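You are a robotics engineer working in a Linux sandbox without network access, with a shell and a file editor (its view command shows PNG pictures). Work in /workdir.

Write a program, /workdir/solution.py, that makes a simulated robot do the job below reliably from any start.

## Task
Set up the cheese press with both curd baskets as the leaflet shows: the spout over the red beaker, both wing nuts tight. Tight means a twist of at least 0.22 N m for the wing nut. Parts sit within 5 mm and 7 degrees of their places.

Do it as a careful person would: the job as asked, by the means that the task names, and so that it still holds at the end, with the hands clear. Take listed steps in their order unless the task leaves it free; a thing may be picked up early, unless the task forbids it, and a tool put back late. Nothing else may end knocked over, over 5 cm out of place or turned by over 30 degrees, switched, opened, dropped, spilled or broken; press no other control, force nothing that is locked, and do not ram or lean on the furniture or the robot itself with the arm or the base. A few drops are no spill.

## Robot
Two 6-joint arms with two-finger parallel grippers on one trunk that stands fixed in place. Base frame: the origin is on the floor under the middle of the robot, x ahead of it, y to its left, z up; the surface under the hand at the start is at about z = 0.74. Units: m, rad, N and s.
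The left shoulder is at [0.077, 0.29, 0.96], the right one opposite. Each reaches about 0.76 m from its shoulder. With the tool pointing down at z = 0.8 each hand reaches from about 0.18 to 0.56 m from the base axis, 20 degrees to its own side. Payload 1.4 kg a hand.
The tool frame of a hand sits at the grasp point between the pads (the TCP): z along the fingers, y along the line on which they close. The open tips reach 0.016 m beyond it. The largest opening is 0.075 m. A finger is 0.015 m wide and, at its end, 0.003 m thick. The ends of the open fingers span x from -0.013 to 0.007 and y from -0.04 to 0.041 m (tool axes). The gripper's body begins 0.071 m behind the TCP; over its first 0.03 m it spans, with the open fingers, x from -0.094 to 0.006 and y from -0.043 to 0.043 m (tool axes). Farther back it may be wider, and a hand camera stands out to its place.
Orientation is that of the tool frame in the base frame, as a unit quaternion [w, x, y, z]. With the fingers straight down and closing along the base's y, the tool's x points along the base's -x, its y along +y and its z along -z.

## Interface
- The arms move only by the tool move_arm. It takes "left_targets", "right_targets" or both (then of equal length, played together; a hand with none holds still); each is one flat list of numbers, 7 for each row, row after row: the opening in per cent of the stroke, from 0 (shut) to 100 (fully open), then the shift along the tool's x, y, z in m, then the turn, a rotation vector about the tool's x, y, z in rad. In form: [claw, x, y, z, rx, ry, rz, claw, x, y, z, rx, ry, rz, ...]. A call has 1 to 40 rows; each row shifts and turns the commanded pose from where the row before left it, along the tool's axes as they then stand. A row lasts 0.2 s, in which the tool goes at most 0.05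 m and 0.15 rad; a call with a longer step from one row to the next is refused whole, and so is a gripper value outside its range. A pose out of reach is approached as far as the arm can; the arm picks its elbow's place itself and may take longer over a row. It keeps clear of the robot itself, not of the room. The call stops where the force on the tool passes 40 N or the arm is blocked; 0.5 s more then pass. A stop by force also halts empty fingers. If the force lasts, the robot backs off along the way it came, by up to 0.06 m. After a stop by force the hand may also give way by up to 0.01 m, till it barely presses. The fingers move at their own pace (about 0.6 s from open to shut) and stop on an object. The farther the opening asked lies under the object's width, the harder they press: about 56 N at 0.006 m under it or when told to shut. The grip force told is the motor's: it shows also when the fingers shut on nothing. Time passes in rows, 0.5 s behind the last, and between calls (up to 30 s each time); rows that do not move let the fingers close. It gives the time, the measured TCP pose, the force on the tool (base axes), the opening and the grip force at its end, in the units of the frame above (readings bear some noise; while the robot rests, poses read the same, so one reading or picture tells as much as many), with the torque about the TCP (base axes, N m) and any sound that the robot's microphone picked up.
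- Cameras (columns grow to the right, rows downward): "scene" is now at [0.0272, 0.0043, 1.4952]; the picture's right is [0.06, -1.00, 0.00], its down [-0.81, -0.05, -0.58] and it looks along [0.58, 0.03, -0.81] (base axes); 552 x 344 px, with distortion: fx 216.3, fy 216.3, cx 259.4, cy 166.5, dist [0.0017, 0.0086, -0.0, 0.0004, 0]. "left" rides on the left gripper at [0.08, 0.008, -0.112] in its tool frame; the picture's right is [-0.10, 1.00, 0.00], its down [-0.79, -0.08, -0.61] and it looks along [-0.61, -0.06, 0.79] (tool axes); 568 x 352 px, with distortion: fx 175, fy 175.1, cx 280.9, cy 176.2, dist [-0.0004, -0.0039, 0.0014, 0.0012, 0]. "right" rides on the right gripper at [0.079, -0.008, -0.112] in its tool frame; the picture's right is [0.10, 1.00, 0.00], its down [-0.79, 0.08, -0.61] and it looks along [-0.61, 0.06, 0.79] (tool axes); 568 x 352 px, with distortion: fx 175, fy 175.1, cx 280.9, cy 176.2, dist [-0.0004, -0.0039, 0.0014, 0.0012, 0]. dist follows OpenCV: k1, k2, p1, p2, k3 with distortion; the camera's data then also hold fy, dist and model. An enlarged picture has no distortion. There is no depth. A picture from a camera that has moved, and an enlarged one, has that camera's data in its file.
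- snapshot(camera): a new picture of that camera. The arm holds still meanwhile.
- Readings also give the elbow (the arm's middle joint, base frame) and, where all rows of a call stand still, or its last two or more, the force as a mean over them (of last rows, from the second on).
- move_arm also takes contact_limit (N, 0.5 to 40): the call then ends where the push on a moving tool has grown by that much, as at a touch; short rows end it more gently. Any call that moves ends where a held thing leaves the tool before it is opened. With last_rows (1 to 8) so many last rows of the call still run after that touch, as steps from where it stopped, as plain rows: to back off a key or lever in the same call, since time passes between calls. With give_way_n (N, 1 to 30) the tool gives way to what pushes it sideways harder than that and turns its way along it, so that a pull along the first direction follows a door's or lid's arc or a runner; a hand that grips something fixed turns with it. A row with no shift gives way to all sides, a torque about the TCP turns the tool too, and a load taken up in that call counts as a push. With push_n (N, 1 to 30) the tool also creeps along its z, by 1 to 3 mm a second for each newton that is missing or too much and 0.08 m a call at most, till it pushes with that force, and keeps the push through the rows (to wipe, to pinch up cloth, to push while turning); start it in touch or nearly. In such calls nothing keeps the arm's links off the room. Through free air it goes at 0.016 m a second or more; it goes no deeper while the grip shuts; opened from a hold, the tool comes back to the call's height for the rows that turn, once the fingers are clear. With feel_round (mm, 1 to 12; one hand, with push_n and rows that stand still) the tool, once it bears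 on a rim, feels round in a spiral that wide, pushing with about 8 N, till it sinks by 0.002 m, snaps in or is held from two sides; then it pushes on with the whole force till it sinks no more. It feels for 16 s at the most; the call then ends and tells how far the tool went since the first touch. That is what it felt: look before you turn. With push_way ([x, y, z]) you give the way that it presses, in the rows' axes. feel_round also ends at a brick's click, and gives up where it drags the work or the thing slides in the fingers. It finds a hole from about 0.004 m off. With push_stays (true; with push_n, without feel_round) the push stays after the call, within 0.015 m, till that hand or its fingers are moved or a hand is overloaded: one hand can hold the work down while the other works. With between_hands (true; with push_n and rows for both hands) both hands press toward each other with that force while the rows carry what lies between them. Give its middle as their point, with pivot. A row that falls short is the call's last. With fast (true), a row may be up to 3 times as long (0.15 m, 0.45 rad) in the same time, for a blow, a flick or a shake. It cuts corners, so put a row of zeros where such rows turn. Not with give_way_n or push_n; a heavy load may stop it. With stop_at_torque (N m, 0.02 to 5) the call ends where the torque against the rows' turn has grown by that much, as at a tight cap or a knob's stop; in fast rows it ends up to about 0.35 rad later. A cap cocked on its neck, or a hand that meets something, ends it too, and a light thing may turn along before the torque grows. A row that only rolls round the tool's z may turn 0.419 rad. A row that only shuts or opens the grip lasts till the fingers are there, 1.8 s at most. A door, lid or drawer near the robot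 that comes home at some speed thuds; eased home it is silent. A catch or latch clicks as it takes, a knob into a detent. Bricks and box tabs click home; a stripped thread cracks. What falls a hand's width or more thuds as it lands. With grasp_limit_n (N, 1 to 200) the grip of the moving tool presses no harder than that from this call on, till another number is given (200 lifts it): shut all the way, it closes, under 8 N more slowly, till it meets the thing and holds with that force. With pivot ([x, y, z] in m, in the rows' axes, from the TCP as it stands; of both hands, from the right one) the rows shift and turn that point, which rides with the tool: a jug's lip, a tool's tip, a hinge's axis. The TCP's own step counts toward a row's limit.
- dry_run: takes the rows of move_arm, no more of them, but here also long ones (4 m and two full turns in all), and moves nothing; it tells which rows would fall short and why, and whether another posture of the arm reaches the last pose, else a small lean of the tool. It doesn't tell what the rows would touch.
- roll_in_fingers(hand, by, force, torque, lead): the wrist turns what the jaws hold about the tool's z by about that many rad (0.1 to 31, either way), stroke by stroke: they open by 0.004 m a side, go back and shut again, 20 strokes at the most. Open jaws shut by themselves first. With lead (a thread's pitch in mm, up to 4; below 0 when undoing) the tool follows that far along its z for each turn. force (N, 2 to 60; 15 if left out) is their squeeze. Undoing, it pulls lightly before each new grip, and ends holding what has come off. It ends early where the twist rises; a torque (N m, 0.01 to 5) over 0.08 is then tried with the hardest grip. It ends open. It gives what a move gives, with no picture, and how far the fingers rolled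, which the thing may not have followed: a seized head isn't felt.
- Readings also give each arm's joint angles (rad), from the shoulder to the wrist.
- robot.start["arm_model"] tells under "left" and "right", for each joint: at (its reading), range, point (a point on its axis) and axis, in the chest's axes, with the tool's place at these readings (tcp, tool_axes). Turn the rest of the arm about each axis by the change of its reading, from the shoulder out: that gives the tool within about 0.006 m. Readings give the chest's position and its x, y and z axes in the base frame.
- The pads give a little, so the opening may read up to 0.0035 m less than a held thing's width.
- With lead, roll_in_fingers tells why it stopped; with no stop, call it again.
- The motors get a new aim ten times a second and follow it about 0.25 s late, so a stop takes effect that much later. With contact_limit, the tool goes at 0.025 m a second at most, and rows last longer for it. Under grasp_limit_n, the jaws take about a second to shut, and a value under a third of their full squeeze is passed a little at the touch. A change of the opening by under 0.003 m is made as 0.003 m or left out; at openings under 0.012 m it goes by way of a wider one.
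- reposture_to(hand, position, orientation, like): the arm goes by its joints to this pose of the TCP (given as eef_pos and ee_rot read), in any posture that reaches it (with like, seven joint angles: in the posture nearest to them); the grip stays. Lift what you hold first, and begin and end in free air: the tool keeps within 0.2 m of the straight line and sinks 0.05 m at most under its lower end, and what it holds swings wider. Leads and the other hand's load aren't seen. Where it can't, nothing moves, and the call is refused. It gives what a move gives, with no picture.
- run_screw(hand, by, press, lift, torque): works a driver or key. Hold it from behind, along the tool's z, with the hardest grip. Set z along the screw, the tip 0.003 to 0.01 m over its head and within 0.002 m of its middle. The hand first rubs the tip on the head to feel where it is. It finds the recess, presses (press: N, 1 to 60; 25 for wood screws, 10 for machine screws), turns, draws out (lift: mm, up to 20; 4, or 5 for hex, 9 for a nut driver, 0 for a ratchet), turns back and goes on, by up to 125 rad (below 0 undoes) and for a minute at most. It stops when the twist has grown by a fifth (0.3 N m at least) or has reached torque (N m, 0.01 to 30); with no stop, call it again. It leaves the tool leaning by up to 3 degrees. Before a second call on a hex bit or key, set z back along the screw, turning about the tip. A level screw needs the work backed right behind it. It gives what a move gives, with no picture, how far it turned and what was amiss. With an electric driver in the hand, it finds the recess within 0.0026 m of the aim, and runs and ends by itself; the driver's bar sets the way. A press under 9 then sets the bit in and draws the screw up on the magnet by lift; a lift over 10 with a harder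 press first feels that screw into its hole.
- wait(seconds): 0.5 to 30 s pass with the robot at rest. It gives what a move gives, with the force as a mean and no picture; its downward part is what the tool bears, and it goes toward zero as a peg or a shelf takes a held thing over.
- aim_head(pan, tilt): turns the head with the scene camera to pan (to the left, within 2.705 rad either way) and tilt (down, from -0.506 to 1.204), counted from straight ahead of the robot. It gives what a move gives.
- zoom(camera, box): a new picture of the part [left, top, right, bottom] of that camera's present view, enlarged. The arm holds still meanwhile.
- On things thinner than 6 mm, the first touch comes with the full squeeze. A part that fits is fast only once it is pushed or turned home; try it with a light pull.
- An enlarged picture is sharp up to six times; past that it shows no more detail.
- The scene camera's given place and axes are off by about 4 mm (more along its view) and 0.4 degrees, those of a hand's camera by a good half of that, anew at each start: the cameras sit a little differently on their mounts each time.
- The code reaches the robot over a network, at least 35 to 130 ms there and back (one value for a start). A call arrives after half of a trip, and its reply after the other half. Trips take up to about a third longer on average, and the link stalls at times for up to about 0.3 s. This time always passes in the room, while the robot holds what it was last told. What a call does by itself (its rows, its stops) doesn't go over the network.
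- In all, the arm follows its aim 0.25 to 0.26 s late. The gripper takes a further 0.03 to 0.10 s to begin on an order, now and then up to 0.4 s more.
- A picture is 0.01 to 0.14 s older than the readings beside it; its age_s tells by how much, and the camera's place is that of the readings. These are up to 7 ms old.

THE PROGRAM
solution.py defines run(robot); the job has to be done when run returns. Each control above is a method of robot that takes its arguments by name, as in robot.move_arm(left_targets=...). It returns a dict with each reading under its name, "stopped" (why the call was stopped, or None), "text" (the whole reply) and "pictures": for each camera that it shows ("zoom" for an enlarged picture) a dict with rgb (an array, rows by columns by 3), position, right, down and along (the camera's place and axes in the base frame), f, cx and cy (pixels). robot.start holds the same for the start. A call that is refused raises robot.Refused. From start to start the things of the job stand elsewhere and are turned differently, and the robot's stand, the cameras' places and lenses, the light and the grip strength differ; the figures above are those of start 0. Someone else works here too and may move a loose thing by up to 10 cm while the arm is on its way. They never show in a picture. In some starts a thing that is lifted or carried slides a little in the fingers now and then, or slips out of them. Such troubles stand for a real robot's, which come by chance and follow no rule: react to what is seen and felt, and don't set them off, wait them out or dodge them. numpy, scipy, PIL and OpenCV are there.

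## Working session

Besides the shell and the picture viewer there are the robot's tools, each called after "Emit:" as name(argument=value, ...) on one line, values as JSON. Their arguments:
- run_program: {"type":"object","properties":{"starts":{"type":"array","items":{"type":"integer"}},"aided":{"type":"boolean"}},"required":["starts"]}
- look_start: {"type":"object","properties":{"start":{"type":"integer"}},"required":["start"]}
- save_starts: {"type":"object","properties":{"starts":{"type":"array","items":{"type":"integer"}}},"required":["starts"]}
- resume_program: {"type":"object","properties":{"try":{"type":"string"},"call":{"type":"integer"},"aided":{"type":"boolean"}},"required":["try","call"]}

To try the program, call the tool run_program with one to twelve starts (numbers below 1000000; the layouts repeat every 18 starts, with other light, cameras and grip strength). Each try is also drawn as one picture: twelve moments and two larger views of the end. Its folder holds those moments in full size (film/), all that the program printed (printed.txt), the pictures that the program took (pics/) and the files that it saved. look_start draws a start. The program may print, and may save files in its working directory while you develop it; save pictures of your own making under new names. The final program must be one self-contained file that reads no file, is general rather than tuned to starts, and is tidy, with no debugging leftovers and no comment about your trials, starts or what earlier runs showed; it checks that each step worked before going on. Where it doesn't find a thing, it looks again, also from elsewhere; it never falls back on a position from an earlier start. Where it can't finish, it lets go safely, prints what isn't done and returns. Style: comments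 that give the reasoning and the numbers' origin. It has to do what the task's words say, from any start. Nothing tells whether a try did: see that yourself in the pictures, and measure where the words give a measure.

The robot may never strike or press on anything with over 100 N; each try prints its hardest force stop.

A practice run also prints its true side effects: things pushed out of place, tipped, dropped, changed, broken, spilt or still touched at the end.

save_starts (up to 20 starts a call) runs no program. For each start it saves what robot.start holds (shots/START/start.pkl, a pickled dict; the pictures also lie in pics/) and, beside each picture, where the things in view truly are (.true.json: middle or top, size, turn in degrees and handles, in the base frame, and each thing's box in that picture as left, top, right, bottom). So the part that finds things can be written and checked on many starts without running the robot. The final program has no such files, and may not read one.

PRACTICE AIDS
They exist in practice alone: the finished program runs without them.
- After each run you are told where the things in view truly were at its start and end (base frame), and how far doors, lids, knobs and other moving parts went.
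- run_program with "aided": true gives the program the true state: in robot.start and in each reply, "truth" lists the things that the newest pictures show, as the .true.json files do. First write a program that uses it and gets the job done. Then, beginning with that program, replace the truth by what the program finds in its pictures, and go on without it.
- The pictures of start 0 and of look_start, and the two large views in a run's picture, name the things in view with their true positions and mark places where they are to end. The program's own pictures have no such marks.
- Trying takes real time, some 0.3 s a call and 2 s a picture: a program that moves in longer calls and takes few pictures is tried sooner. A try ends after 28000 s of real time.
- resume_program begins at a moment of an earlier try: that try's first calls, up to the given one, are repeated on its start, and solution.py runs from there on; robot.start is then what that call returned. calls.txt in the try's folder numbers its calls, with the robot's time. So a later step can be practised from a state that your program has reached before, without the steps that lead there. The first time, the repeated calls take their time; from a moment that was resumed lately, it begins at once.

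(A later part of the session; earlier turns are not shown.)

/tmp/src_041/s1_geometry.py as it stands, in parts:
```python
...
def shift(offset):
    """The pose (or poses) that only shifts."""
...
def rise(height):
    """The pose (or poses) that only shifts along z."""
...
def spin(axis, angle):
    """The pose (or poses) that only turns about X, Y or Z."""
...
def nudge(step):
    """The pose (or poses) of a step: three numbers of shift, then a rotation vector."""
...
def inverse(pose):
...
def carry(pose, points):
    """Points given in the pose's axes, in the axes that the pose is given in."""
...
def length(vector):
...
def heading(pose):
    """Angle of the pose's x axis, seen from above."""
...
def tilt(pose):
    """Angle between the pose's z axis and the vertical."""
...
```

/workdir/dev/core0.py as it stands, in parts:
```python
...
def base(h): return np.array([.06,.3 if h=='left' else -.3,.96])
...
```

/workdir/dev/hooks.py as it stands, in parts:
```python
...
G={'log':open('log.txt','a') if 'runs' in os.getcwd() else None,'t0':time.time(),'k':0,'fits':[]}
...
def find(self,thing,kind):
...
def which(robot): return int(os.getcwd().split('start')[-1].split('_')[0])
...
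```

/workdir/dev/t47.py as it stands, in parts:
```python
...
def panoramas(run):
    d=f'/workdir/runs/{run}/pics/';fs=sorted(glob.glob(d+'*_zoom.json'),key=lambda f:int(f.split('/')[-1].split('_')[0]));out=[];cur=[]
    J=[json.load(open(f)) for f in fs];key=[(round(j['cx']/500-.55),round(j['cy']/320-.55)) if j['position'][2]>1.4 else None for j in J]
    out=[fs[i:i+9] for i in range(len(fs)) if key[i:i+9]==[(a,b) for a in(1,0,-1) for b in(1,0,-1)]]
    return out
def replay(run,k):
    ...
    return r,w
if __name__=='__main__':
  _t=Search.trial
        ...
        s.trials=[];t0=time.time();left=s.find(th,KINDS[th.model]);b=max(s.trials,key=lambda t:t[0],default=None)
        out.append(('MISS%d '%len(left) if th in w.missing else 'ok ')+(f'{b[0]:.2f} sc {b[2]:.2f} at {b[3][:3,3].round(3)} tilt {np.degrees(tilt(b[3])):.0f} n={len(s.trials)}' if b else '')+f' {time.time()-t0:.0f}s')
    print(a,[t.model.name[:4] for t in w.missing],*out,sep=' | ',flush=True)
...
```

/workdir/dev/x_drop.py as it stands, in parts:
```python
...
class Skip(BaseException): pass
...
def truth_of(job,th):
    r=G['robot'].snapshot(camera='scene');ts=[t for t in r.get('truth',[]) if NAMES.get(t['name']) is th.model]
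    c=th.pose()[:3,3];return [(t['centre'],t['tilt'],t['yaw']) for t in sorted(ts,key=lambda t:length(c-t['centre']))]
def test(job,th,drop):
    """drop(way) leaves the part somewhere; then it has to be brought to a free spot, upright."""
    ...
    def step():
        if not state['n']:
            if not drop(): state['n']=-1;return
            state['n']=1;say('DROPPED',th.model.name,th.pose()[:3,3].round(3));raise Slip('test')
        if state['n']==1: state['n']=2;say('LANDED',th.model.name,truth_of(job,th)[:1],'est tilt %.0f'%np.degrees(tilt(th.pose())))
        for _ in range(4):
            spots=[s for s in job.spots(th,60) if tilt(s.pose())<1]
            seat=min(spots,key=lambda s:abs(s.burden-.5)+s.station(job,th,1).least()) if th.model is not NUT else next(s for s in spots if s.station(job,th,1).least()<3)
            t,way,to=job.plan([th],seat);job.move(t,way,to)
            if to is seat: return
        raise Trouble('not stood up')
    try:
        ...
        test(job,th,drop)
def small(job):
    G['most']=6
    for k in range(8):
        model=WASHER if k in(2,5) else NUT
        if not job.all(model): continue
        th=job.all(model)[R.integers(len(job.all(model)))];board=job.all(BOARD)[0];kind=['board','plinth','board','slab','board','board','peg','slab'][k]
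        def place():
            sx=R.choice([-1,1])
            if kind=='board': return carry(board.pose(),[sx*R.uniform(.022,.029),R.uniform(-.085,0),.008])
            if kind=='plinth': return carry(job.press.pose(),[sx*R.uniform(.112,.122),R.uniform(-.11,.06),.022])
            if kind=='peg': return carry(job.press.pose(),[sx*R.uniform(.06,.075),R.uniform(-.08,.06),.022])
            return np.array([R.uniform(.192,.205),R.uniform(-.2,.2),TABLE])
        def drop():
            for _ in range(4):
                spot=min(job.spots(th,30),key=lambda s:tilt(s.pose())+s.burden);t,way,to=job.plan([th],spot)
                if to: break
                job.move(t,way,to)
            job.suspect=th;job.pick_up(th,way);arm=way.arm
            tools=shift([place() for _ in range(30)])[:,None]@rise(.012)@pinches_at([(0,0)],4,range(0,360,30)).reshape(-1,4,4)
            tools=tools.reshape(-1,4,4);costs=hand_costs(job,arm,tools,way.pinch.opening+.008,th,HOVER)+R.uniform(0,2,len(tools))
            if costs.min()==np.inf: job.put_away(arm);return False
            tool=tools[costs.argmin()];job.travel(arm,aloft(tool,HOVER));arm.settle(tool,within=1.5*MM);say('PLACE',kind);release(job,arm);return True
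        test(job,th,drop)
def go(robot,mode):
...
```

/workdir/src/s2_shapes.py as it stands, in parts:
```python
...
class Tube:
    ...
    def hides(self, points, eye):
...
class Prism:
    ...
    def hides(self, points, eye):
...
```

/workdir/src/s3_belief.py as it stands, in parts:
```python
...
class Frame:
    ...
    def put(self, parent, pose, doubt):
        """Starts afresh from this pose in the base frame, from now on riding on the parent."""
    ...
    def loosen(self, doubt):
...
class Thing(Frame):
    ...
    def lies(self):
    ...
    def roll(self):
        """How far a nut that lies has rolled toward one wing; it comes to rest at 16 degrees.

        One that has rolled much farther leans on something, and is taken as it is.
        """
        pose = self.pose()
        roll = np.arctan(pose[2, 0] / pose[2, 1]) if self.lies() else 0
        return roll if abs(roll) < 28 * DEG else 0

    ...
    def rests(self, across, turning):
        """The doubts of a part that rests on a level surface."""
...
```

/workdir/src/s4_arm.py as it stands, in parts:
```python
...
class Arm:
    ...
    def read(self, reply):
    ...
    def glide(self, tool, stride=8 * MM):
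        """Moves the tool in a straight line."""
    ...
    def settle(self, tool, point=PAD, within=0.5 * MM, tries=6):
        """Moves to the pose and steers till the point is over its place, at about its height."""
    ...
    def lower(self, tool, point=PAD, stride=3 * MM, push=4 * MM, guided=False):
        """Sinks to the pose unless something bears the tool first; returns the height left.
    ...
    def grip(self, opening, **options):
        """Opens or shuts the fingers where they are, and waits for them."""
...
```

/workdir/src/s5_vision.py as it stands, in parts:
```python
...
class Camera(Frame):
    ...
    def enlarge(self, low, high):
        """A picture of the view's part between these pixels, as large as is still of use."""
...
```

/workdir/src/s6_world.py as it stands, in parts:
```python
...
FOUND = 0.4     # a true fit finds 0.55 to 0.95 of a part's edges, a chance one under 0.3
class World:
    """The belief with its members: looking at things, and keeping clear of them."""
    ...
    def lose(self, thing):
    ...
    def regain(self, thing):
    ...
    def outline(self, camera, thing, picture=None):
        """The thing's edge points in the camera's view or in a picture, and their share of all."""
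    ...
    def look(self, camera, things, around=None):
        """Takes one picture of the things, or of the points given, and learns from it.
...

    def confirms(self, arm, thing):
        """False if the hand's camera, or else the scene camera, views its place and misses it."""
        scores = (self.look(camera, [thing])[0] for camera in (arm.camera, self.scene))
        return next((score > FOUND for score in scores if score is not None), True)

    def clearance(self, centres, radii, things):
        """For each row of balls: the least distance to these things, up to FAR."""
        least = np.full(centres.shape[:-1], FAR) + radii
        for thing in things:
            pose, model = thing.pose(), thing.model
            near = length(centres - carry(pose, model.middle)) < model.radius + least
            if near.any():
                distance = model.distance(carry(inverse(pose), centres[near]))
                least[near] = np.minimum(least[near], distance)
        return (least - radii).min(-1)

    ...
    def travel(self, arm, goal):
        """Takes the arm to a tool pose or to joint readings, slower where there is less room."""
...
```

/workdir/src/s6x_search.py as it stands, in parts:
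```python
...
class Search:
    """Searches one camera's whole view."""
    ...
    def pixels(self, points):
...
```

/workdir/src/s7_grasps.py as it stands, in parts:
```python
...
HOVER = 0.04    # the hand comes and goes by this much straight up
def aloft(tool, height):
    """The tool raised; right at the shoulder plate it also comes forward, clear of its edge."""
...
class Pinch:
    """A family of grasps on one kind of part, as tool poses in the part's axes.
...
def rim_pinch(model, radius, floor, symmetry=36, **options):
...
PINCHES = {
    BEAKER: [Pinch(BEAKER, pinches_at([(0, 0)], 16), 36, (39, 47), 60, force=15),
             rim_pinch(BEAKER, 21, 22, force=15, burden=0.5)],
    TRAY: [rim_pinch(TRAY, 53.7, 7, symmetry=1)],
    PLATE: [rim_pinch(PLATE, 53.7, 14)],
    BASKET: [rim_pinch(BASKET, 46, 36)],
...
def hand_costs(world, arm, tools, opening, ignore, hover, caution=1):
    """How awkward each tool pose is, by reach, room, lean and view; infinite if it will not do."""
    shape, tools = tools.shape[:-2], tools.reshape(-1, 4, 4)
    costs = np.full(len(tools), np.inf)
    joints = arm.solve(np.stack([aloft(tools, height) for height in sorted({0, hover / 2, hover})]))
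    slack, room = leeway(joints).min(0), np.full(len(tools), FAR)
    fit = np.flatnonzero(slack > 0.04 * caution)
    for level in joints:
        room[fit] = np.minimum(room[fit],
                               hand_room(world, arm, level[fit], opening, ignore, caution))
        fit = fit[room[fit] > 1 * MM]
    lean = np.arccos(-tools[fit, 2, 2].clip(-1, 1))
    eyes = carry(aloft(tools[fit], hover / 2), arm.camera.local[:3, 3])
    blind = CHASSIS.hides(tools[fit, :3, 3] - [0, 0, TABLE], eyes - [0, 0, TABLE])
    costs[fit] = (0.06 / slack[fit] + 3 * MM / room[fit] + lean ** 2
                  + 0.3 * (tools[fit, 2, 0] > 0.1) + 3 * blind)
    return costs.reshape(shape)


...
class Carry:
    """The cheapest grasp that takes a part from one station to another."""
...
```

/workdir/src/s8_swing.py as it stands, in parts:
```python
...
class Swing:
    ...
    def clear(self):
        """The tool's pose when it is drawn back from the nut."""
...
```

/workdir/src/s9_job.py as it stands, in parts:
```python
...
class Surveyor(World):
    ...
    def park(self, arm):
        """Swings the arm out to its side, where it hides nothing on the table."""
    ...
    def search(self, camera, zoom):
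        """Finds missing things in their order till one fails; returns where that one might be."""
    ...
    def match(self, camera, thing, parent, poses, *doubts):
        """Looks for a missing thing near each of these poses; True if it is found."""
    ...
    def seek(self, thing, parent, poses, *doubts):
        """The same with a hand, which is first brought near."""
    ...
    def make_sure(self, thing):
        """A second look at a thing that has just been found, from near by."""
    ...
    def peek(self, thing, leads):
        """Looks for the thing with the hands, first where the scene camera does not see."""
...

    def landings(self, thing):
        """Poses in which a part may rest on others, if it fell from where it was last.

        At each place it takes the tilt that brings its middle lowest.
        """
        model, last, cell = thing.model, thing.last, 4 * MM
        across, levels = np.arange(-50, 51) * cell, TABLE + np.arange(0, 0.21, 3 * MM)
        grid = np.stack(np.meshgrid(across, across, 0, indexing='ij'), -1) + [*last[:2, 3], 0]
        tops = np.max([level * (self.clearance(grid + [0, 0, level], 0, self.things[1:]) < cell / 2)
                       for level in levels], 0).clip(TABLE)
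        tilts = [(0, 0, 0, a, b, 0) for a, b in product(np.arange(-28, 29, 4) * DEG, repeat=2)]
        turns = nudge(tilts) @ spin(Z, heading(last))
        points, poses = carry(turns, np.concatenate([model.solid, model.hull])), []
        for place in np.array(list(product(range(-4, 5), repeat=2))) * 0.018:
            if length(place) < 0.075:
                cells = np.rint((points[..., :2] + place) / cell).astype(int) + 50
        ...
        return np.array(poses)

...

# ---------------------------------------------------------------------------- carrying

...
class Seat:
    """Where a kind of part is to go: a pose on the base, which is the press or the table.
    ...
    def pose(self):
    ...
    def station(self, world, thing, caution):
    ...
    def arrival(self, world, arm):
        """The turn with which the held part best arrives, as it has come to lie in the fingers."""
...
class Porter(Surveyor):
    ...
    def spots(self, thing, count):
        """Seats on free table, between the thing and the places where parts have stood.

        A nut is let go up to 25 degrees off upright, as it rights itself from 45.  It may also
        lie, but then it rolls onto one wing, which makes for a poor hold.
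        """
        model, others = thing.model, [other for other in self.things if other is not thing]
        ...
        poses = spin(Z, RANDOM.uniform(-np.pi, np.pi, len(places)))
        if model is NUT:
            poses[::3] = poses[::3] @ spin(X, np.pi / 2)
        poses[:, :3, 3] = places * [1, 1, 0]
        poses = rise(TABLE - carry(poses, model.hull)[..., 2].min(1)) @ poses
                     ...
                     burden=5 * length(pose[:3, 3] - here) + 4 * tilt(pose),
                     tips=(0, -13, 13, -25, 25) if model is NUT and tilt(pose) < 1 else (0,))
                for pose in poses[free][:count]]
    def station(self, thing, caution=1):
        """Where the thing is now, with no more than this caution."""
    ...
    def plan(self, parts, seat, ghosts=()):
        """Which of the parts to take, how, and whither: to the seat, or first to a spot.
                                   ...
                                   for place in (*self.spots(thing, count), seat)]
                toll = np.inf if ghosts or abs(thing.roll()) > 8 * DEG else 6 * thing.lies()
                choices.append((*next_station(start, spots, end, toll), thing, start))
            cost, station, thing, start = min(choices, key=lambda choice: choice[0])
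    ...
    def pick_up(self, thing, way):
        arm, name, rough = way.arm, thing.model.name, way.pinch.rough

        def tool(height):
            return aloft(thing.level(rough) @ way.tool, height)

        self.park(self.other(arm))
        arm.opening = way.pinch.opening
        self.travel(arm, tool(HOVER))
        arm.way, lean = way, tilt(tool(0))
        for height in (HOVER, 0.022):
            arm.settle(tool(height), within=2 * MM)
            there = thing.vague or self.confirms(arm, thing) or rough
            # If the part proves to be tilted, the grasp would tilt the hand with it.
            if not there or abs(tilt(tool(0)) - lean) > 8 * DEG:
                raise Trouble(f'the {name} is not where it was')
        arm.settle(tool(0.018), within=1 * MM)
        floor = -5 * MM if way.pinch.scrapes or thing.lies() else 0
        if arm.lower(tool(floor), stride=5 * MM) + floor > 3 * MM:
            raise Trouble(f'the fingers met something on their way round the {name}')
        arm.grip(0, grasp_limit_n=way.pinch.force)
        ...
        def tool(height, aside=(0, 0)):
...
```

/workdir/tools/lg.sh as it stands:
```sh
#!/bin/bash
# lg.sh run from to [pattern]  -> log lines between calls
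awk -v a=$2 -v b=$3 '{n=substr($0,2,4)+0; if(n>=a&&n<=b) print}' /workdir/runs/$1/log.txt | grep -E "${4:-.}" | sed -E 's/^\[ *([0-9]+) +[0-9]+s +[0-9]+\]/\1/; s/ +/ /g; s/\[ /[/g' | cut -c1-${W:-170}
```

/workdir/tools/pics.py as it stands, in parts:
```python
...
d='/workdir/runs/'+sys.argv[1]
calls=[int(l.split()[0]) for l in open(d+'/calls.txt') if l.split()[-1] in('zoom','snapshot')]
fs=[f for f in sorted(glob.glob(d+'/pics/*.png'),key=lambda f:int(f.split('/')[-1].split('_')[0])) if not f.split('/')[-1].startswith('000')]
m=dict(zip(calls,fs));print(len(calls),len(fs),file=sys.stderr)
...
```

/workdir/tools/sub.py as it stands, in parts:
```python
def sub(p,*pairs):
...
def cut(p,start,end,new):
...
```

```bash
cd /workdir; W=150 tools/lg.sh 047_start98 617 712 "find|fit .* wing|move|TROUBLE|settle" | head -30; echo; W=150 tools/lg.sh 047_start106 128 215 "find|fit .* wing|move|TROUBLE|grip"|head -14;  W=150 tools/lg.sh 047_start106 290 380 "find|fit .* wing|move|TROUBLE|grip|lower"|head -14; echo;  W=150 tools/lg.sh 047_start107 605 700 "match|move|TROUBLE|arrival|lower|fit"|tail -16
```

```text
631 fit scene wing nut n=114 sc=0.64 d=[0. -0. -0.] [0. 0. -0.] chi=0.1 sig=[0.2 0.5 0.1]
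642 find scene wing nut [0.208 0.125 0.74 ] tilt 0 | est-true [-0.4 -5. 0.6] true [0.208, 0.13, 0.751] tilt 0 yaw -88.0
643 >> move wing nut [0.208 0.125 0.74 ] left pinch 0 cost 1.5 lean -5 tilt 0 roll -0 to chassis [0.286 0.166 0.74 ] tilt 0
645 settle left miss [0.6 -1.9 0.3] 0.33
646 fit left wing nut n=227 sc=0.71 d=[-0.5 -0.4 0.9] [-0. 0.2 -0. ] chi=1.5 sig=[1. 1. 0.6]
647 settle left miss [0.3 -0.4 -0.6] 0.11
648 fit left wing nut n=103 sc=0.25 d=[0.2 -0.1 -0. ] [-0. 0.1 0. ] chi=0.7 sig=[0.4 0.4 0.4]
648 !! TROUBLE the wing nut is not where it was @ pick_up:374 < move:353
662 fit scene wing nut n=114 sc=0.61 d=[-0. -0. 0.] [0.1 -0. 0. ] chi=0.7 sig=[0.2 0.5 0.1]
673 find scene wing nut [0.208 0.125 0.74 ] tilt 0 | est-true [-0.4 -5. 0.6] true [0.208, 0.13, 0.751] tilt 0 yaw -88.0
673 >> move wing nut [0.208 0.125 0.74 ] left pinch 0 cost 2.0 lean -5 tilt 0 roll -0 to chassis [0.31 -0.047 0.74 ] tilt 0
675 settle left miss [-0.7 -1. -0.4] 0.32
676 fit left wing nut n=225 sc=0.73 d=[-0.5 -0.4 0.8] [0.1 0.1 0. ] chi=1.5 sig=[1. 1. 0.6]
677 settle left miss [-0.4 -0.4 0.1] 0.57
680 fit left wing nut n=60 sc=0.17 d=[0.1 -0.2 0.1] [-0. -0. 0.] chi=0.5 sig=[0.4 0.4 0.4]
680 !! TROUBLE the wing nut is not where it was @ pick_up:374 < move:353
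694 fit scene wing nut n=114 sc=0.64 d=[0. 0. -0.] [-0. 0. -0.] chi=0.1 sig=[0.2 0.5 0.1]
705 find scene wing nut [0.208 0.125 0.74 ] tilt 0 | est-true [-0.4 -5. 0.6] true [0.208, 0.13, 0.751] tilt 0 yaw -88.0
705 >> move wing nut [0.208 0.125 0.74 ] left pinch 0 cost 3.2 lean -5 tilt 0 roll -0 to chassis [0.287 0.132 0.74 ] tilt 0
707 settle left miss [-0.2 -1.1 0.9] 0.50
708 fit left wing nut n=226 sc=0.75 d=[-0.4 -0.7 0.8] [-0.1 0.1 -0. ] chi=1.5 sig=[1. 1. 0.6]
709 settle left miss [-0.7 0.1 0.5] 0.59
710 fit left wing nut n=90 sc=0.22 d=[0.2 0.2 0.1] [-0. 0. 0.1] chi=1.1 sig=[0.4 0.4 0.4]
710 !! TROUBLE the wing nut is not where it was @ pick_up:374 < move:353

128 grip right 0.0 -> 0.0 12.0N
129 grip right 58.0 -> 58.1 0.0N
144 fit scene wing nut n=79 sc=0.79 d=[0. -0. 0.1] [0.1 -0. 0. ] chi=0.5 sig=[0.1 0.7 0.4]
154 find scene wing nut [0.315 -0.288 0.74 ] tilt 0 | est-true [0. -2.8 0.5] true [0.315, -0.285, 0.751] tilt 0 yaw 11.0
155 >> move wing nut [0.315 -0.288 0.74 ] right pinch 0 cost 3.5 lean -10 tilt 0 roll -0 to chassis [0.332 0.004 0.74 ] tilt 0
159 fit right wing nut n=218 sc=0.14 d=[-1.5 -3.4 0.2] [-0.2 0.2 -0.1] chi=2.3 sig=[2. 1.4 1.2]
159 !! TROUBLE the wing nut is not where it was @ pick_up:374 < move:353
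160 grip right 58.0 -> 58.1 0.0N
175 fit scene wing nut n=79 sc=0.80 d=[0. -0. 0.] [0. -0. 0.] chi=0.3 sig=[0.1 0.6 0.3]
185 find scene wing nut [0.384 -0.231 0.74 ] tilt 0 | est-true [0.1 -3.3 0.5] true [0.384, -0.228, 0.751] tilt 0 yaw 13.0
185 >> move wing nut [0.384 -0.231 0.74 ] right pinch 1 cost 2.4 lean 5 tilt 0 roll -0 to chassis [0.389 -0.23 0.74 ] tilt 0
188 fit right wing nut n=231 sc=0.85 d=[-1.7 -0.6 -0.1] [-0.5 0.3 0.3] chi=1.7 sig=[1.7 1.3 1. ]
192 fit right wing nut n=280 sc=0.83 d=[-0.3 0.3 0.1] [-0.2 0.1 0.1] chi=1.4 sig=[0.5 0.4 0.5]
199 grip right 0.0 -> 43.2 30.1N
290 lower right above 1.6 miss [0.1 -0.9 -1.6] F [-1.2, 0.4, 3.5]
291 grip right 0.0 -> 43.2 31.2N
293 fit right wing nut n=231 sc=0.83 d=[-1. -0.7 0.5] [-0.3 0.3 0.5] chi=0.9 sig=[1.7 1.7 1.5]
304 lower right above 10.4 miss [-0.5 -0.3 -10.4] F [0.0, 0.5, 2.6]
306 grip right 58.0 -> 58.1 0.0N
318 find scene wing nut [0.355 -0.048 0.749] tilt 90 | est-true [-0.8 -2.9 0.8] true [0.348, -0.037, 0.748] tilt 90 yaw 45.0
318 == moved wing nut off seat [-2.6 0.3 -0.3] [-0.4 -0.2 16. ] | est-true [-0.8 -2.9 0.8] true [0.348, -0.037, 0.748] tilt 90 yaw 45.0
318 >> move wing nut [0.355 -0.048 0.749] left pinch 0 cost 3.4 lean 50 tilt 90 roll 16 to chassis [0.336 -0.024 0.74 ] tilt 0
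322 fit left wing nut n=286 sc=0.82 d=[0. -0.7 1.6] [-1. 0.3 0.2] chi=1.8 sig=[1.3 1.8 1.8]
326 fit left wing nut n=244 sc=0.69 d=[-0.3 -0.5 0.1] [-0.1 -0.1 -0.1] chi=1.6 sig=[0.4 0.4 0.5]
333 lower left above 3.3 miss [-0.5 0.3 -3.3] F [-6.3, 7.6, 11.0]
334 grip left 0.0 -> 27.2 30.8N
334 !! TROUBLE the fingers missed the wing nut @ pick_up:381 < move:353
335 grip left 58.0 -> 58.1 0.0N

666 fit left basket n=253 sc=0.48 d=[-0.1 -0.1 0.1] [-0.3 -0.2 0. ] chi=3.7 sig=[0.1 0.2 0.2]
666 arrival lean 6 slid [4.3 0.9 3.1] [1. -6.4 0.1]
679 lower left above 8.7 miss [-0.1 0.4 -8.7] F [0.5, -0.6, 3.9]
687 fit left basket n=469 sc=0.87 d=[0.1 1. -1. ] [0. 0.3 0. ] chi=1.5 sig=[2.4 2.3 0.8]
688 fit scene basket n=176 sc=0.91 d=[-0.5 0.3 -0.1] [-0. 0.1 0. ] chi=0.9 sig=[0.9 0.8 0.4]
690 fit scene press n=395 sc=0.72 d=[0. -0. -0.] [0. 0. -0.] chi=0.9 sig=[0.1 0.1 0.2]
691 fit scene tray n=350 sc=0.77 d=[-0.1 0. 0.2] [-0. -0. -0.] chi=0.6 sig=[0.1 0.1 0.4]
692 fit scene follower n=163 sc=0.82 d=[-0.1 -0.1 0.1] [0. -0. 0.] chi=0.5 sig=[0.3 0.4 0.5]
693 fit scene parts board n=264 sc=0.88 d=[-0. 0. 0.1] [0.1 0. -0. ] chi=0.6 sig=[0.1 0.2 0.4]
694 fit scene beaker n=142 sc=0.88 d=[-0. -0. 0.1] [0. -0. -0.] chi=0.1 sig=[0.1 0.2 0.5]
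695 fit scene washer n=48 sc=0.97 d=[-0. 0. 0.] [-0. -0. -0.] chi=0.1 sig=[0.2 0.1 0.5]
696 fit scene washer n=48 sc=0.96 d=[-0. 0. 0.] [-0. -0. -0.] chi=0.1 sig=[0.3 0.1 0.5]
697 fit scene wing nut n=88 sc=0.78 d=[-0. 0. 0.] [0. 0. -0.] chi=0.1 sig=[0.2 0.5 0.2]
698 fit scene wing nut n=71 sc=0.68 d=[0. 0. -0.] [0. 0.1 0. ] chi=0.3 sig=[0.3 0.8 0.1]
699 fit scene bar n=320 sc=0.94 d=[0.1 -0. -0.2] [-0.1 -0.1 0. ] chi=0.8 sig=[0.1 0.2 0.3]
700 fit scene basket n=315 sc=0.88 d=[-0.1 -0.1 0.2] [0. -0. 0.] chi=0.8 sig=[0.2 0.2 0.3]
```

```bash
cd /workdir; cat tools/sub.py; cat > dev/t52.py <<'E'
from t47 import *
def pans(run):
    d='/workdir/runs/'+run
    calls=[int(l.split()[0]) for l in open(d+'/calls.txt') if l.split()[-1] in('zoom','snapshot')]
    fs=[f for f in sorted(glob.glob(d+'/pics/*.png'),key=lambda f:int(f.split('/')[-1].split('_')[0])) if not f.split('/')[-1].startswith('000')]
    m=dict(zip([f[:-3] for f in fs],calls));return [m[p[0][:-4]] for p in panoramas(run)]
def after(run,call): return next(k for k,c in enumerate(pans(run)) if c>call)
if __name__=='__main__':
  ims=[]
  for st,call,p in[(100,875,(.373,-.204,.746)),(102,1049,(.356,-.191,.747)),(96,475,(.375,-.292,.748)),(98,442,(.274,-.138,.746)),(104,477,(.25,-.084,.747)),(98,989,(.265,-.081,.747))]:
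    run=f'047_start{st}';r,w=replay(run,after(run,call));px=w.scene.pixels(np.array(p));ims.append(w.scene.enlarge(px-5,px+5).rgb[72:272,126:426])
  cv2.imwrite('/workdir/view/w.png',np.vstack([np.hstack(ims[:3]),np.hstack(ims[3:])])[...,::-1])
E
rm -f view/*; cd dev; python t52.py; grep -E "DROPPED washer" ../runs/047_start{100,102,96,98,104}/log.txt | cut -c8-100
```

```text
def sub(p,*pairs):
    p='/workdir/'+(p if '/' in p else 'src/'+p);s=open(p).read()
    for a,b in pairs:
        assert a in s,(p,a);s=s.replace(a,b)
    open(p,'w').write(s)
def cut(p,start,end,new):
    p='/workdir/'+(p if '/' in p else 'src/'+p);s=open(p).read();a=s.index(start);b=s.index(end,a) if end else len(s)
    open(p,'w').write(s[:a]+new+s[b:])
/047_start100/log.txt:[ 483   570s  848] DROPPED washer [ 0.367 -0.151  0.787]
/047_start100/log.txt:[ 875  1018s 1606] DROPPED washer [ 0.366 -0.208  0.783]
/047_start102/log.txt:[ 530   648s 1021] DROPPED washer [ 0.312 -0.201  0.79 ]
/047_start102/log.txt:[1049  1228s 2008] DROPPED washer [ 0.354 -0.197  0.78 ]
/047_start96/log.txt:[ 475   612s 1584] DROPPED washer [ 0.372 -0.286  0.786]
/047_start96/log.txt:[ 853  1061s 2679] DROPPED washer [ 0.412 -0.238  0.79 ]
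/047_start98/log.txt:[ 442   511s  828] DROPPED washer [ 0.27  -0.141  0.788]
/047_start98/log.txt:[ 989  1028s 1755] DROPPED washer [ 0.263 -0.086  0.787]
/047_start104/log.txt:[ 477   569s  912] DROPPED washer [ 0.25  -0.095  0.782]
/047_start104/log.txt:[ 988  1198s 2885] DROPPED washer [ 0.236 -0.144  0.78 ]
```

View /workdir/view/w.png

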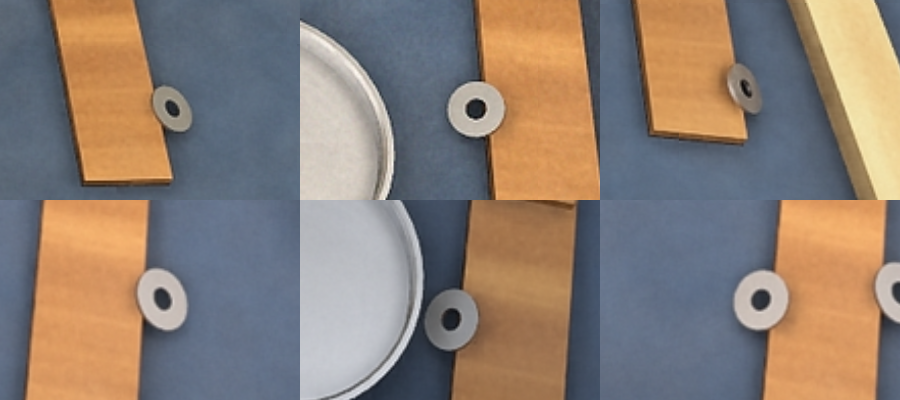

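```bash
cd /workdir; cat > /tmp/e.py <<'E'
import sys;sys.path.insert(0,'/workdir/tools')
from sub import *
cut('s9_job.py','    def landings(self, thing):','# ---------------------------------------------------------------------------- carrying','''    def landings(self, thing, centre):
        """Poses in which a fallen part may rest on others, within four pitches of the centre.

        At each place it takes the tilt that brings its middle lowest.  Returns them with the
        doubts that each of them leaves.
        """
        model, cell = thing.model, np.clip(thing.model.radius / 12, 1 * MM, 4 * MM)
        across, pitch = np.arange(-50, 51) * cell, 4.5 * cell
        grid = np.stack(np.meshgrid(across, across, 0, indexing='ij'), -1) + [*centre[:2], 0]
        tops = np.max([level * (self.clearance(grid + [0, 0, level], 0, self.things[1:]) < cell / 2)
                       for level in TABLE + np.arange(0, 0.21, 0.75 * cell)], 0).clip(TABLE)
        tilts = [(0, 0, 0, a, b, 0) for a, b in product(np.arange(-50, 51, 5) * DEG, repeat=2)
                 if np.hypot(a, b) < 51 * DEG]
        turns = nudge(tilts) @ spin(Z, heading(thing.last))
        points, poses = carry(turns, np.concatenate([model.solid, model.hull])), []
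        for place in np.array(list(product(range(-4, 5), repeat=2))) * pitch:
            if length(place) < 4.2 * pitch:
                cells = np.rint((points[..., :2] + place) / cell).astype(int) + 50
                heights = (tops[cells[..., 0], cells[..., 1]] - points[..., 2]).max(1)
                best = np.argmin(heights + turns[:, 2, :3] @ model.middle)
                poses.append(shift([*centre[:2] + place, heights[best]]) @ turns[best])
        return np.array(poses), 2 * cell / MM, cell / MM, 5, 15

    def trace(self, thing, leads):
        """Looks round where a part was last and round its leads; it may lie askew on another."""
        for centre in (thing.last[:3, 3], *leads[:3]):
            self.match(self.scene, thing, None, *self.landings(thing, centre))
            if self.make_sure(thing):
                return
        for _ in range(0 if KINDS[thing.model].small else 2):
            self.seek(thing, None, *self.landings(thing, thing.last[:3, 3]))
            if self.make_sure(thing):
                return

    def survey(self, fallen=None):
        """Finds all that is missing; the part that was handled last may have fallen."""
        while self.missing:
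            for arm in self.arms:
                self.park(arm)
            # From one view alone, a large part that lies on another may pass for one on the table.
            doubtful = fallen in self.missing and not KINDS[fallen.model].small
            thing, leads = self.search(self.scene, 3)
            if doubtful and thing is None and not self.make_sure(fallen):
                thing = fallen
            if thing and thing.last is not None:
                thing.put(None, thing.last, np.zeros((6, 6)))
                thing.loosen(thing.rests(3, 5))
                if thing is not fallen and self.outline(self.scene, thing)[1] < 0.5:
                    self.regain(thing)      # it was not seen because another part lies on it
                elif thing.model is not NUT:
                    self.trace(thing, leads)
            if thing in self.missing:
                self.peek(thing, leads)


''')
cut('s6_world.py','    def confirms(self, arm, thing):','    def clearance(','''    def confirms(self, arm, thing, share):
        """False if a camera has this share of the thing's edges in view, yet none finds it."""
        missed = False
        for camera in (arm.camera, self.scene):
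            score = self.look(camera, [thing])[0]
            if score is not None and score > FOUND:
                return True
            missed |= score is not None and self.outline(camera, thing)[1] > share
        return not missed

''')
sub('s9_job.py',('''        for height in (HOVER, 0.022):
            arm.settle(tool(height), within=2 * MM)
            there = thing.vague or self.confirms(arm, thing) or rough
''','''        for height, share in ((HOVER, 0), (0.022, 0.5)):
            arm.settle(tool(height), within=2 * MM)
            there = thing.vague or self.confirms(arm, thing, share) or rough
'''))
sub('s7_grasps.py',('''    blind = CHASSIS.hides(tools[fit, :3, 3] - [0, 0, TABLE], eyes - [0, 0, TABLE])
''','''    blind = CHASSIS.hides(tools[fit, :3, 3] - [0.01, 0, TABLE], eyes - [0.01, 0, TABLE])
'''))
E
python /tmp/e.py
cat > dev/t51.py <<'E'
from t52 import *
CASES=[(46,103,130,PLATE,(.557,-.039),(.556,-.067,.758,13)),(46,103,565,TRAY,(.518,-.104),(.515,-.143,.76,13,55)),
(46,105,246,PLATE,(.585,.011),(.575,.007,.758,13)),(46,105,566,TRAY,(.361,.003),(.345,.01,.761,15,-58)),
(46,101,640,TRAY,(.398,.134),(.338,.133,.778,28,-75)),(46,99,185,FOLLOWER,(.405,.189),(.395,.196,.768,18)),(46,99,656,PLATE,(.345,-.043),(.335,-.068,.758,13)),
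(47,100,875,WASHER,(.366,-.208),(.373,-.204,.746,24)),(47,102,1049,WASHER,(.354,-.197),(.356,-.191,.747,30)),(47,96,475,WASHER,(.372,-.286),(.375,-.292,.748,37)),(47,98,442,WASHER,(.27,-.141),(.274,-.138,.746,24)),
(47,107,120,PLATE,(.47,.13),(.493,.151,.775,34)),(47,103,211,BASKET,(.56,.19),(.548,.196,.792,44)),(47,105,245,BASKET,(.48,.3),(.5,.308,.796,45)),(47,97,668,TRAY,(.44,-.06),(.435,-.06,.772,0,-76)),(47,107,967,BEAKER,(.23,.22),(.2,.246,.765,33))]
_fit=World.fit
def fit(s,pic,th,*a):
    f=_fit(s,pic,th,*a)
    if f: LOG.append((f.score,f.share,s.scene.pose()@f.pose))
    return f
LOG=[];World.fit=fit
for i in sys.argv[1:]:
    n,st,call,m,last,true=CASES[int(i)];run=f'0{n}_start{st}';r,w=replay(run,after(run,call));s=Search(w,w.scene,3);t0=time.time()
    th=[t for t in w.missing if t.model is m][-1]
    for t in list(w.missing):
        if t is not th and t.model is not NUT: s.find(t,KINDS[t.model])
    w.missing[:]=[th];th.last=shift([*last,.9])
    if m is TRAY: th.last=th.last@spin(Z,true[4]*DEG+.15)
    t0=time.time();t,leads=w.search(w.scene,3);how='search'
    def res(): return ('FOUND' if th in w.things else 'MISS')+f' {((carry(th.pose(),m.middle)-true[:3])*1e3).round()} tilt {np.degrees(tilt(th.pose())):.0f}/{true[3]}'
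    if not t: how+=' '+res();l=th.last;w.lose(th);th.last=l
    for c in (th.last[:3,3],*leads[:3]):
        LOG.clear();t1=time.time();w.match(w.scene,th,None,*w.landings(th,c))
        b=sorted(LOG,key=lambda l:-l[0])[:1];how+=f' | {time.time()-t1:.0f}s '+' '.join(f'{x[0]:.2f}@{length((carry(x[2],m.middle)-true[:3]))*1e3:.0f}' for x in b)
        if th in w.things: how+=' '+res();l=th.last;w.lose(th);th.last=l
    print(i,st,m.name,how,flush=True)
E
grep -E "DROPPED" runs/047_start{103,105,107,97}/log.txt | cut -c9-90 | grep -E " (211|245|668|967) "; grep -n "left the tool" runs/047_start107/log.txt | head -2 | cut -c1-80;  tools/both.sh dev/t51.py "0 1 2 3 4 5 6 7" "8 9 10 11 12 13 14 15"
```

```text
_start103/log.txt:[ 211   248s  495] DROPPED basket [0.581 0.167 0.933]
_start105/log.txt:[ 245   265s  523] DROPPED basket [0.519 0.352 0.957]
_start107/log.txt:[ 967  1076s 1765] DROPPED beaker [0.245 0.242 0.832]
_start97/log.txt:[ 668   744s 3377] DROPPED tray [ 0.45  -0.061  0.922]
117:[ 225   308s  491] STOPPED stopped in row 6 (left hand): the held thing left
0 103 drip plate search | 3s 0.71@2 FOUND [ 4.  8. -1.] tilt 13/13 | 3s 0.71@9 FOUND [ 8.  7. -2.] tilt 13/13 | 2s 0.29@477 | 2s 0.37@737
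1 103 tray search | 3s 0.74@3 FOUND [ 7.  3. -4.] tilt 13/13 | 3s 0.72@7 FOUND [  6.   6. -11.] tilt 12/13 | 3s 0.69@10 FOUND [10. 12. -4.] tilt 13/13 | 2s 0.26@366
2 105 drip plate search | 2s 0.69@5 FOUND [1. 7. 0.] tilt 13/13 | 2s 0.69@8 FOUND [ 1. 10. -1.] tilt 13/13 | 2s 0.39@414
3 105 tray search | 2s 0.77@5 FOUND [ 9.  1. -2.] tilt 15/15 | 3s 0.76@10 FOUND [15. -1. -2.] tilt 15/15 | 3s 0.64@236 FOUND [236. -10.  -1.] tilt 13/15 | 2s 0.26@728
4 101 tray search | 2s 0.95@6 FOUND [-0. 12.  0.] tilt 26/28 | 2s 0.90@10 FOUND [-0. 14.  0.] tilt 28/28 | 3s 0.92@16 FOUND [-1. 13.  0.] tilt 29/28 | 2s 0.60@759 FOUND [ 725. -233.  -33.] tilt 9/28
5 99 follower search | 2s 0.78@5 FOUND [-5.  3.  3.] tilt 18/18 | 2s 0.30@348 | 2s 0.77@5 FOUND [-4.  3.  1.] tilt 18/18 | 2s 0.35@854
6 99 drip plate search | 2s 0.80@12 FOUND [ 9. 11. -1.] tilt 13/13 | 2s 0.81@15 FOUND [11. 10. -2.] tilt 12/13 | 2s 0.32@690 | 2s 0.24@638
7 100 washer search FOUND [ 1. -8. -5.] tilt 0/24 | 2s 0.95@7 FOUND [ 2. -9. -0.] tilt 24/24
8 102 washer search FOUND [106. -33.  10.] tilt 0/30 | 3s 0.94@10 FOUND [ 8. -5. -0.] tilt 31/30
9 96 washer search | 3s 0.86@11 FOUND [ -6. -11.  -3.] tilt 37/37 | 3s 0.86@12 FOUND [ -5. -10.  -2.] tilt 37/37 | 2s 0.48@415 | 2s 0.50@588
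10 98 washer search | 2s 0.86@6 FOUND [9. 1. 1.] tilt 24/24 | 2s 0.86@9 FOUND [6. 1. 1.] tilt 24/24 | 3s 0.30@391 | 2s 0.36@366
11 107 drip plate search | 3s 0.59@6 FOUND [ 2. -4.  4.] tilt 34/34 | 3s 0.55@13
12 103 basket search FOUND [ 265. -344.   -4.] tilt 95/44 | 3s 0.80@8 FOUND [-1. -2.  1.] tilt 44/44
13 105 basket search | 2s 0.76@2 FOUND [5. 5. 0.] tilt 44/45 | 2s 0.72@6 FOUND [ 9.  9. -0.] tilt 44/45 | 2s 0.24@677 | 2s 0.34@744
14 97 tray search FOUND [ 15.  -4. -23.] tilt 0/0 | 2s 0.71@5 FOUND [ 7. -2. -3.] tilt 0/0
15 107 beaker search FOUND [ 4.  3. -3.] tilt 102/33 | 2s 0.36@12
```

```bash
cd /workdir; W=140 tools/lg.sh 047_start105 690 790 "find|fit (left|right) basket|move|TROUBLE|grip|lower" | head -18; rm -f view/*; ls runs/047_start105/shot*; 
```

```text
690 fit scene follower n=143 sc=0.81 d=[-0.1 -0.1 0.1] [0. -0. 0.] chi=0.4 sig=[0.3 0.4 0.5]
709 find scene basket MISSING [[0.425, 0.334, 0.756], [0.33, 0.229, 0.756], [0.612, 0.975, 0.756], [0.478, 1.013, 0.756]]
710 find scene basket [0.431 0.313 0.788] tilt 90 | est-true [-0.8 -2. 0.1] true [0.406, 0.32, 0.788] tilt 90 yaw -101.0
710 >> move basket [0.431 0.313 0.788] left pinch 0 cost 4.7 lean -5 tilt 90 roll -0 to chassis [0.455 0.363 0.74 ] tilt 0
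714 fit left basket n=431 sc=0.63 d=[0. 0.6 -0.1] [0. 0.3 0. ] chi=1.8 sig=[1.1 0.8 0.8]
717 fit left basket n=489 sc=0.55 d=[-0.3 0.3 -0.4] [-0.1 0.1 0.1] chi=2.4 sig=[0.4 0.3 0.3]
720 lower left above 21.1 miss [-1.2 -0.7 -21.1] F [-1.9, -3.4, 7.5]
720 !! TROUBLE the fingers met something on their way round the basket @ pick_up:378 < move:353
721 grip left 18.0 -> 17.6 0.0N
727 fit scene follower n=155 sc=0.83 d=[-0. -0.1 0.1] [0. -0. 0.] chi=0.8 sig=[0.2 0.3 0.5]
728 fit scene follower n=143 sc=0.81 d=[-0.1 -0.1 0.1] [0. -0. 0.] chi=0.3 sig=[0.3 0.4 0.5]
747 find scene basket MISSING [[0.425, 0.334, 0.756], [0.33, 0.229, 0.756], [0.607, 0.975, 0.756], [0.473, 1.013, 0.756]]
748 find scene basket [0.432 0.313 0.788] tilt 90 | est-true [-0.8 -1.1 0.1] true [0.407, 0.319, 0.788] tilt 90 yaw -100.0
748 >> move basket [0.432 0.313 0.788] left pinch 0 cost 5.4 lean -5 tilt 90 roll -0 to chassis [0.417 0.372 0.74 ] tilt 0
751 fit left basket n=292 sc=0.88 d=[-0.4 0.1 0. ] [-0.1 0.3 0.1] chi=1.5 sig=[1. 0.8 0.8]
755 fit left basket n=302 sc=0.83 d=[0.2 0.4 0.3] [-0. 0. 0.1] chi=1.5 sig=[0.4 0.3 0.3]
759 lower left above 20.7 miss [-0.8 -0. -20.7] F [-4.3, -4.6, 8.0]
759 !! TROUBLE the fingers met something on their way round the basket @ pick_up:378 < move:353
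runs/047_start105/shot_1064.jpg
runs/047_start105/shot_517.jpg
runs/047_start105/shot_621.jpg
runs/047_start105/shot_852.jpg
```

```bash
cd /workdir; cat > /tmp/e.py <<'E'
import sys;sys.path.insert(0,'/workdir/tools')
from sub import *
sub('s9_job.py',('''        arm, name, rough = way.arm, thing.model.name, way.pinch.rough

        def tool(height):
            return aloft(thing.level(rough) @ way.tool, height)
''','''        arm, name, rough = way.arm, thing.model.name, way.pinch.rough
        # A toppled part's wall curves over the fingers' way down, so they come along its axis.
        toppled = thing.model in TOPPLED and tilt(thing.pose()) > 30 * DEG

        def tool(height):
            pose = thing.level(rough)
            return pose @ rise(height) @ way.tool if toppled else aloft(pose @ way.tool, height)
'''),('''        arm.settle(tool(0.018), within=1 * MM)
        floor = -5 * MM if way.pinch.scrapes or thing.lies() else 0
        if arm.lower(tool(floor), stride=5 * MM) + floor > 3 * MM:
''','''        arm.settle(tool(0 if toppled else 0.018), within=1 * MM)
        floor = -5 * MM if way.pinch.scrapes or thing.lies() else 0
        if not toppled and arm.lower(tool(floor), stride=5 * MM) + floor > 3 * MM:
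'''),('''        A nut is let go up to 25 degrees off upright, as it rights itself from 45.  It may also
        lie, but then it rolls onto one wing, which makes for a poor hold.
''','''        A nut or a toppled beaker is let go up to 25 degrees off upright, as they right themselves
        from 45.  They may also lie, but a nut then rolls onto one wing, which is a poor hold.
'''),('''        if model is NUT:
            poses[::3] = poses[::3] @ spin(X, np.pi / 2)
''','''        tumbler = model is NUT or model is BEAKER and thing.lies()
        if tumbler:
            poses[::3] = poses[::3] @ spin(X, np.pi / 2)
'''),("if model is NUT and tilt(pose) < 1 else (0,))","if tumbler and tilt(pose) < 1 else (0,))"),
('''                toll = np.inf if ghosts or abs(thing.roll()) > 8 * DEG else 6 * thing.lies()
''','''                rolled = thing.model is NUT and abs(thing.roll()) > 8 * DEG
                toll = np.inf if ghosts or rolled else 6 * thing.lies()
'''))
sub('s7_grasps.py',('''             rim_pinch(BEAKER, 21, 22, force=15, burden=0.5)],
''','''             rim_pinch(BEAKER, 21, 22, force=15, burden=0.5),
             Pinch(BEAKER, rise(17 * MM) @ spin(Y, np.r_[40:120:15, -40:-120:-15] * DEG)
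                   @ shift(-PAD), 36, (39, 47), 60, force=15, burden=2)],    # for when it lies
'''))
sub('s3_belief.py',('''        pose = self.pose()
        roll = np.arctan(pose[2, 0] / pose[2, 1]) if self.lies() else 0
''','''        pose = self.pose()
        roll = np.arctan(pose[2, 0] / pose[2, 1]) if self.lies() and self.model is NUT else 0
'''))
sub('s9_job.py',('''                rolled = thing.model is NUT and abs(thing.roll()) > 8 * DEG
                toll = np.inf if ghosts or rolled else 6 * thing.lies()
''','''                toll = np.inf if ghosts or abs(thing.roll()) > 8 * DEG else 6 * thing.lies()
'''))
E
python /tmp/e.py; cat > dev/t53.py <<'E'
from t52 import *
p=PINCHES[BEAKER][2];print(p.tools.shape,np.degrees(np.arccos(-p.tools[0,:,2,2])).round())
r,w=replay('047_start97',0);s=Search(w,w.scene,3)
for t in list(w.missing): s.find(t,KINDS[t.model])
w.missing.clear();w.ground=np.array([t.pose()[:3,3] for t in w.things if t.model not in(CHASSIS,LEAFLET)])
for m,xy,z in((BEAKER,(.33,.12),.022),(BASKET,(.385,.316),.048)):
  th=w.all(m)[0];old=th.pose()
  for yaw in range(0,360,45):
    th.put(None,shift([*xy,TABLE+z])@spin(Z,yaw*DEG)@spin(X,np.pi/2)@rise(-m.height/2),np.zeros((6,6)));t0=time.time()
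    try:
        t,way,to=w.plan([th],w.seats[0] if m is BEAKER else Seat(m,w.press,rise(.062),14));T=th.pose()@way.tool
        print(m.name,yaw,way.arm.side,PINCHES[m].index(way.pinch),f'cost {way.cost:.1f} lean {np.degrees(np.arccos(-T[2,2])):.0f} y-slope {np.degrees(np.arcsin(T[2,1])):.0f}',to.base.model.name,f'{np.degrees(tilt(to.pose())):.0f} {time.time()-t0:.0f}s')
    except Trouble as e: print(m.name,yaw,e,f'{time.time()-t0:.0f}s')
  th.put(None,old,np.zeros((6,6)))
E
cd dev; timeout 550 python t53.py
```

```text
(36, 12, 4, 4) [140. 125. 110.  95.  80.  65. 140. 125. 110.  95.  80.  65.]
beaker 0 right 0 cost 2.1 lean 50 y-slope 0 chassis 0 50s
beaker 45 right 0 cost 2.4 lean 31 y-slope 10 chassis 0 43s
beaker 90 left 1 cost 4.5 lean 30 y-slope -0 chassis 0 48s
beaker 135 left 0 cost 2.4 lean 40 y-slope -20 chassis 0 45s
beaker 180 left 0 cost 2.5 lean 40 y-slope -20 chassis 0 49s
beaker 225 left 0 cost 2.2 lean 51 y-slope -10 chassis 0 48s
beaker 270 right 2 cost 5.7 lean 32 y-slope 20 chassis 0 45s
beaker 315 left 0 cost 2.1 lean 36 y-slope -10 chassis 0 36s
basket 0 left 0 cost 2.1 lean 35 y-slope -0 chassis 0 5s
basket 45 left 0 cost 2.5 lean 31 y-slope 10 chassis 0 5s
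basket 90 neither arm can bring the basket to its place 58s
basket 135 left 0 cost 2.4 lean 36 y-slope -20 chassis 0 5s
basket 180 left 0 cost 2.2 lean 36 y-slope -10 chassis 0 5s
basket 225 left 0 cost 2.2 lean 41 y-slope -10 chassis 0 5s
basket 270 right 0 cost 2.8 lean 41 y-slope -30 chassis 0 5s
basket 315 left 0 cost 2.4 lean 48 y-slope 20 chassis 0 5s
```

```bash
cd /workdir; cat >> dev/x_drop.py <<'E'

def topple(job):
    G['most']=4;G['minutes']=45
    for model in [[BEAKER,BASKET,BEAKER],[BASKET,BEAKER,BEAKER]][which(0)%2]:
        if not job.all(model): continue
        th=job.all(model)[0];r=model.shapes[0].outer
        def drop():
            best=None
            for spot in job.spots(th,12):
                if tilt(spot.pose())>1: continue
                seat=Seat(model,job.table,spot.place@rise(r+.004)@spin(X,np.pi/2)@rise(-model.height/2))
                way=Carry(job.station(th),seat.station(job,th,1))
                if way.cost<8: break
            else: return False
            job.suspect=th;job.pick_up(th,way);arm=way.arm
            tool=seat.pose()@seat.arrival(job,arm)@way.roll@inverse(th.local)
            job.travel(arm,rise(.03)@tool);arm.settle(tool,within=2*MM);arm.grip(way.pinch.opening+.008)
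            arm.glide(th.pose()@rise(.04)@inverse(th.local));arm.grip(0);return True
        test(job,th,drop)
    small(job,[5,5])
E
python - <<'E'
import sys;sys.path.insert(0,'/workdir/tools')
from sub import *
sub('dev/x_drop.py',("def small(job):\n    G['most']=6\n    for k in range(8):","def small(job,ks=range(8)):\n    G['most']=5\n    for k in ks:"),("    G['minutes']=80\n","") if "G['minutes']=80" in open('/workdir/dev/x_drop.py').read() else ("import *","import *"),
("            seat=min(spots,","            if not spots: raise Skip('no spot')\n            seat=min(spots,"),
("spots=[s for s in job.spots(th,60) if tilt(s.pose())<1]","spots=[s for s in job.spots(th,60) if tilt(s.pose())<1][:6 if th.model is BEAKER else 60]"),
("            if to is seat: return\n","            if to is seat or tilt(th.pose())<.1 and th.model is not NUT: return\n"))
E
cat > solution.py <<'E'
import sys
sys.path.insert(0,'/workdir/dev')
from x_drop import *
def run(robot): go(robot, topple)
E
cd dev && python -c "import x_drop"
```

```text
(no output)
```

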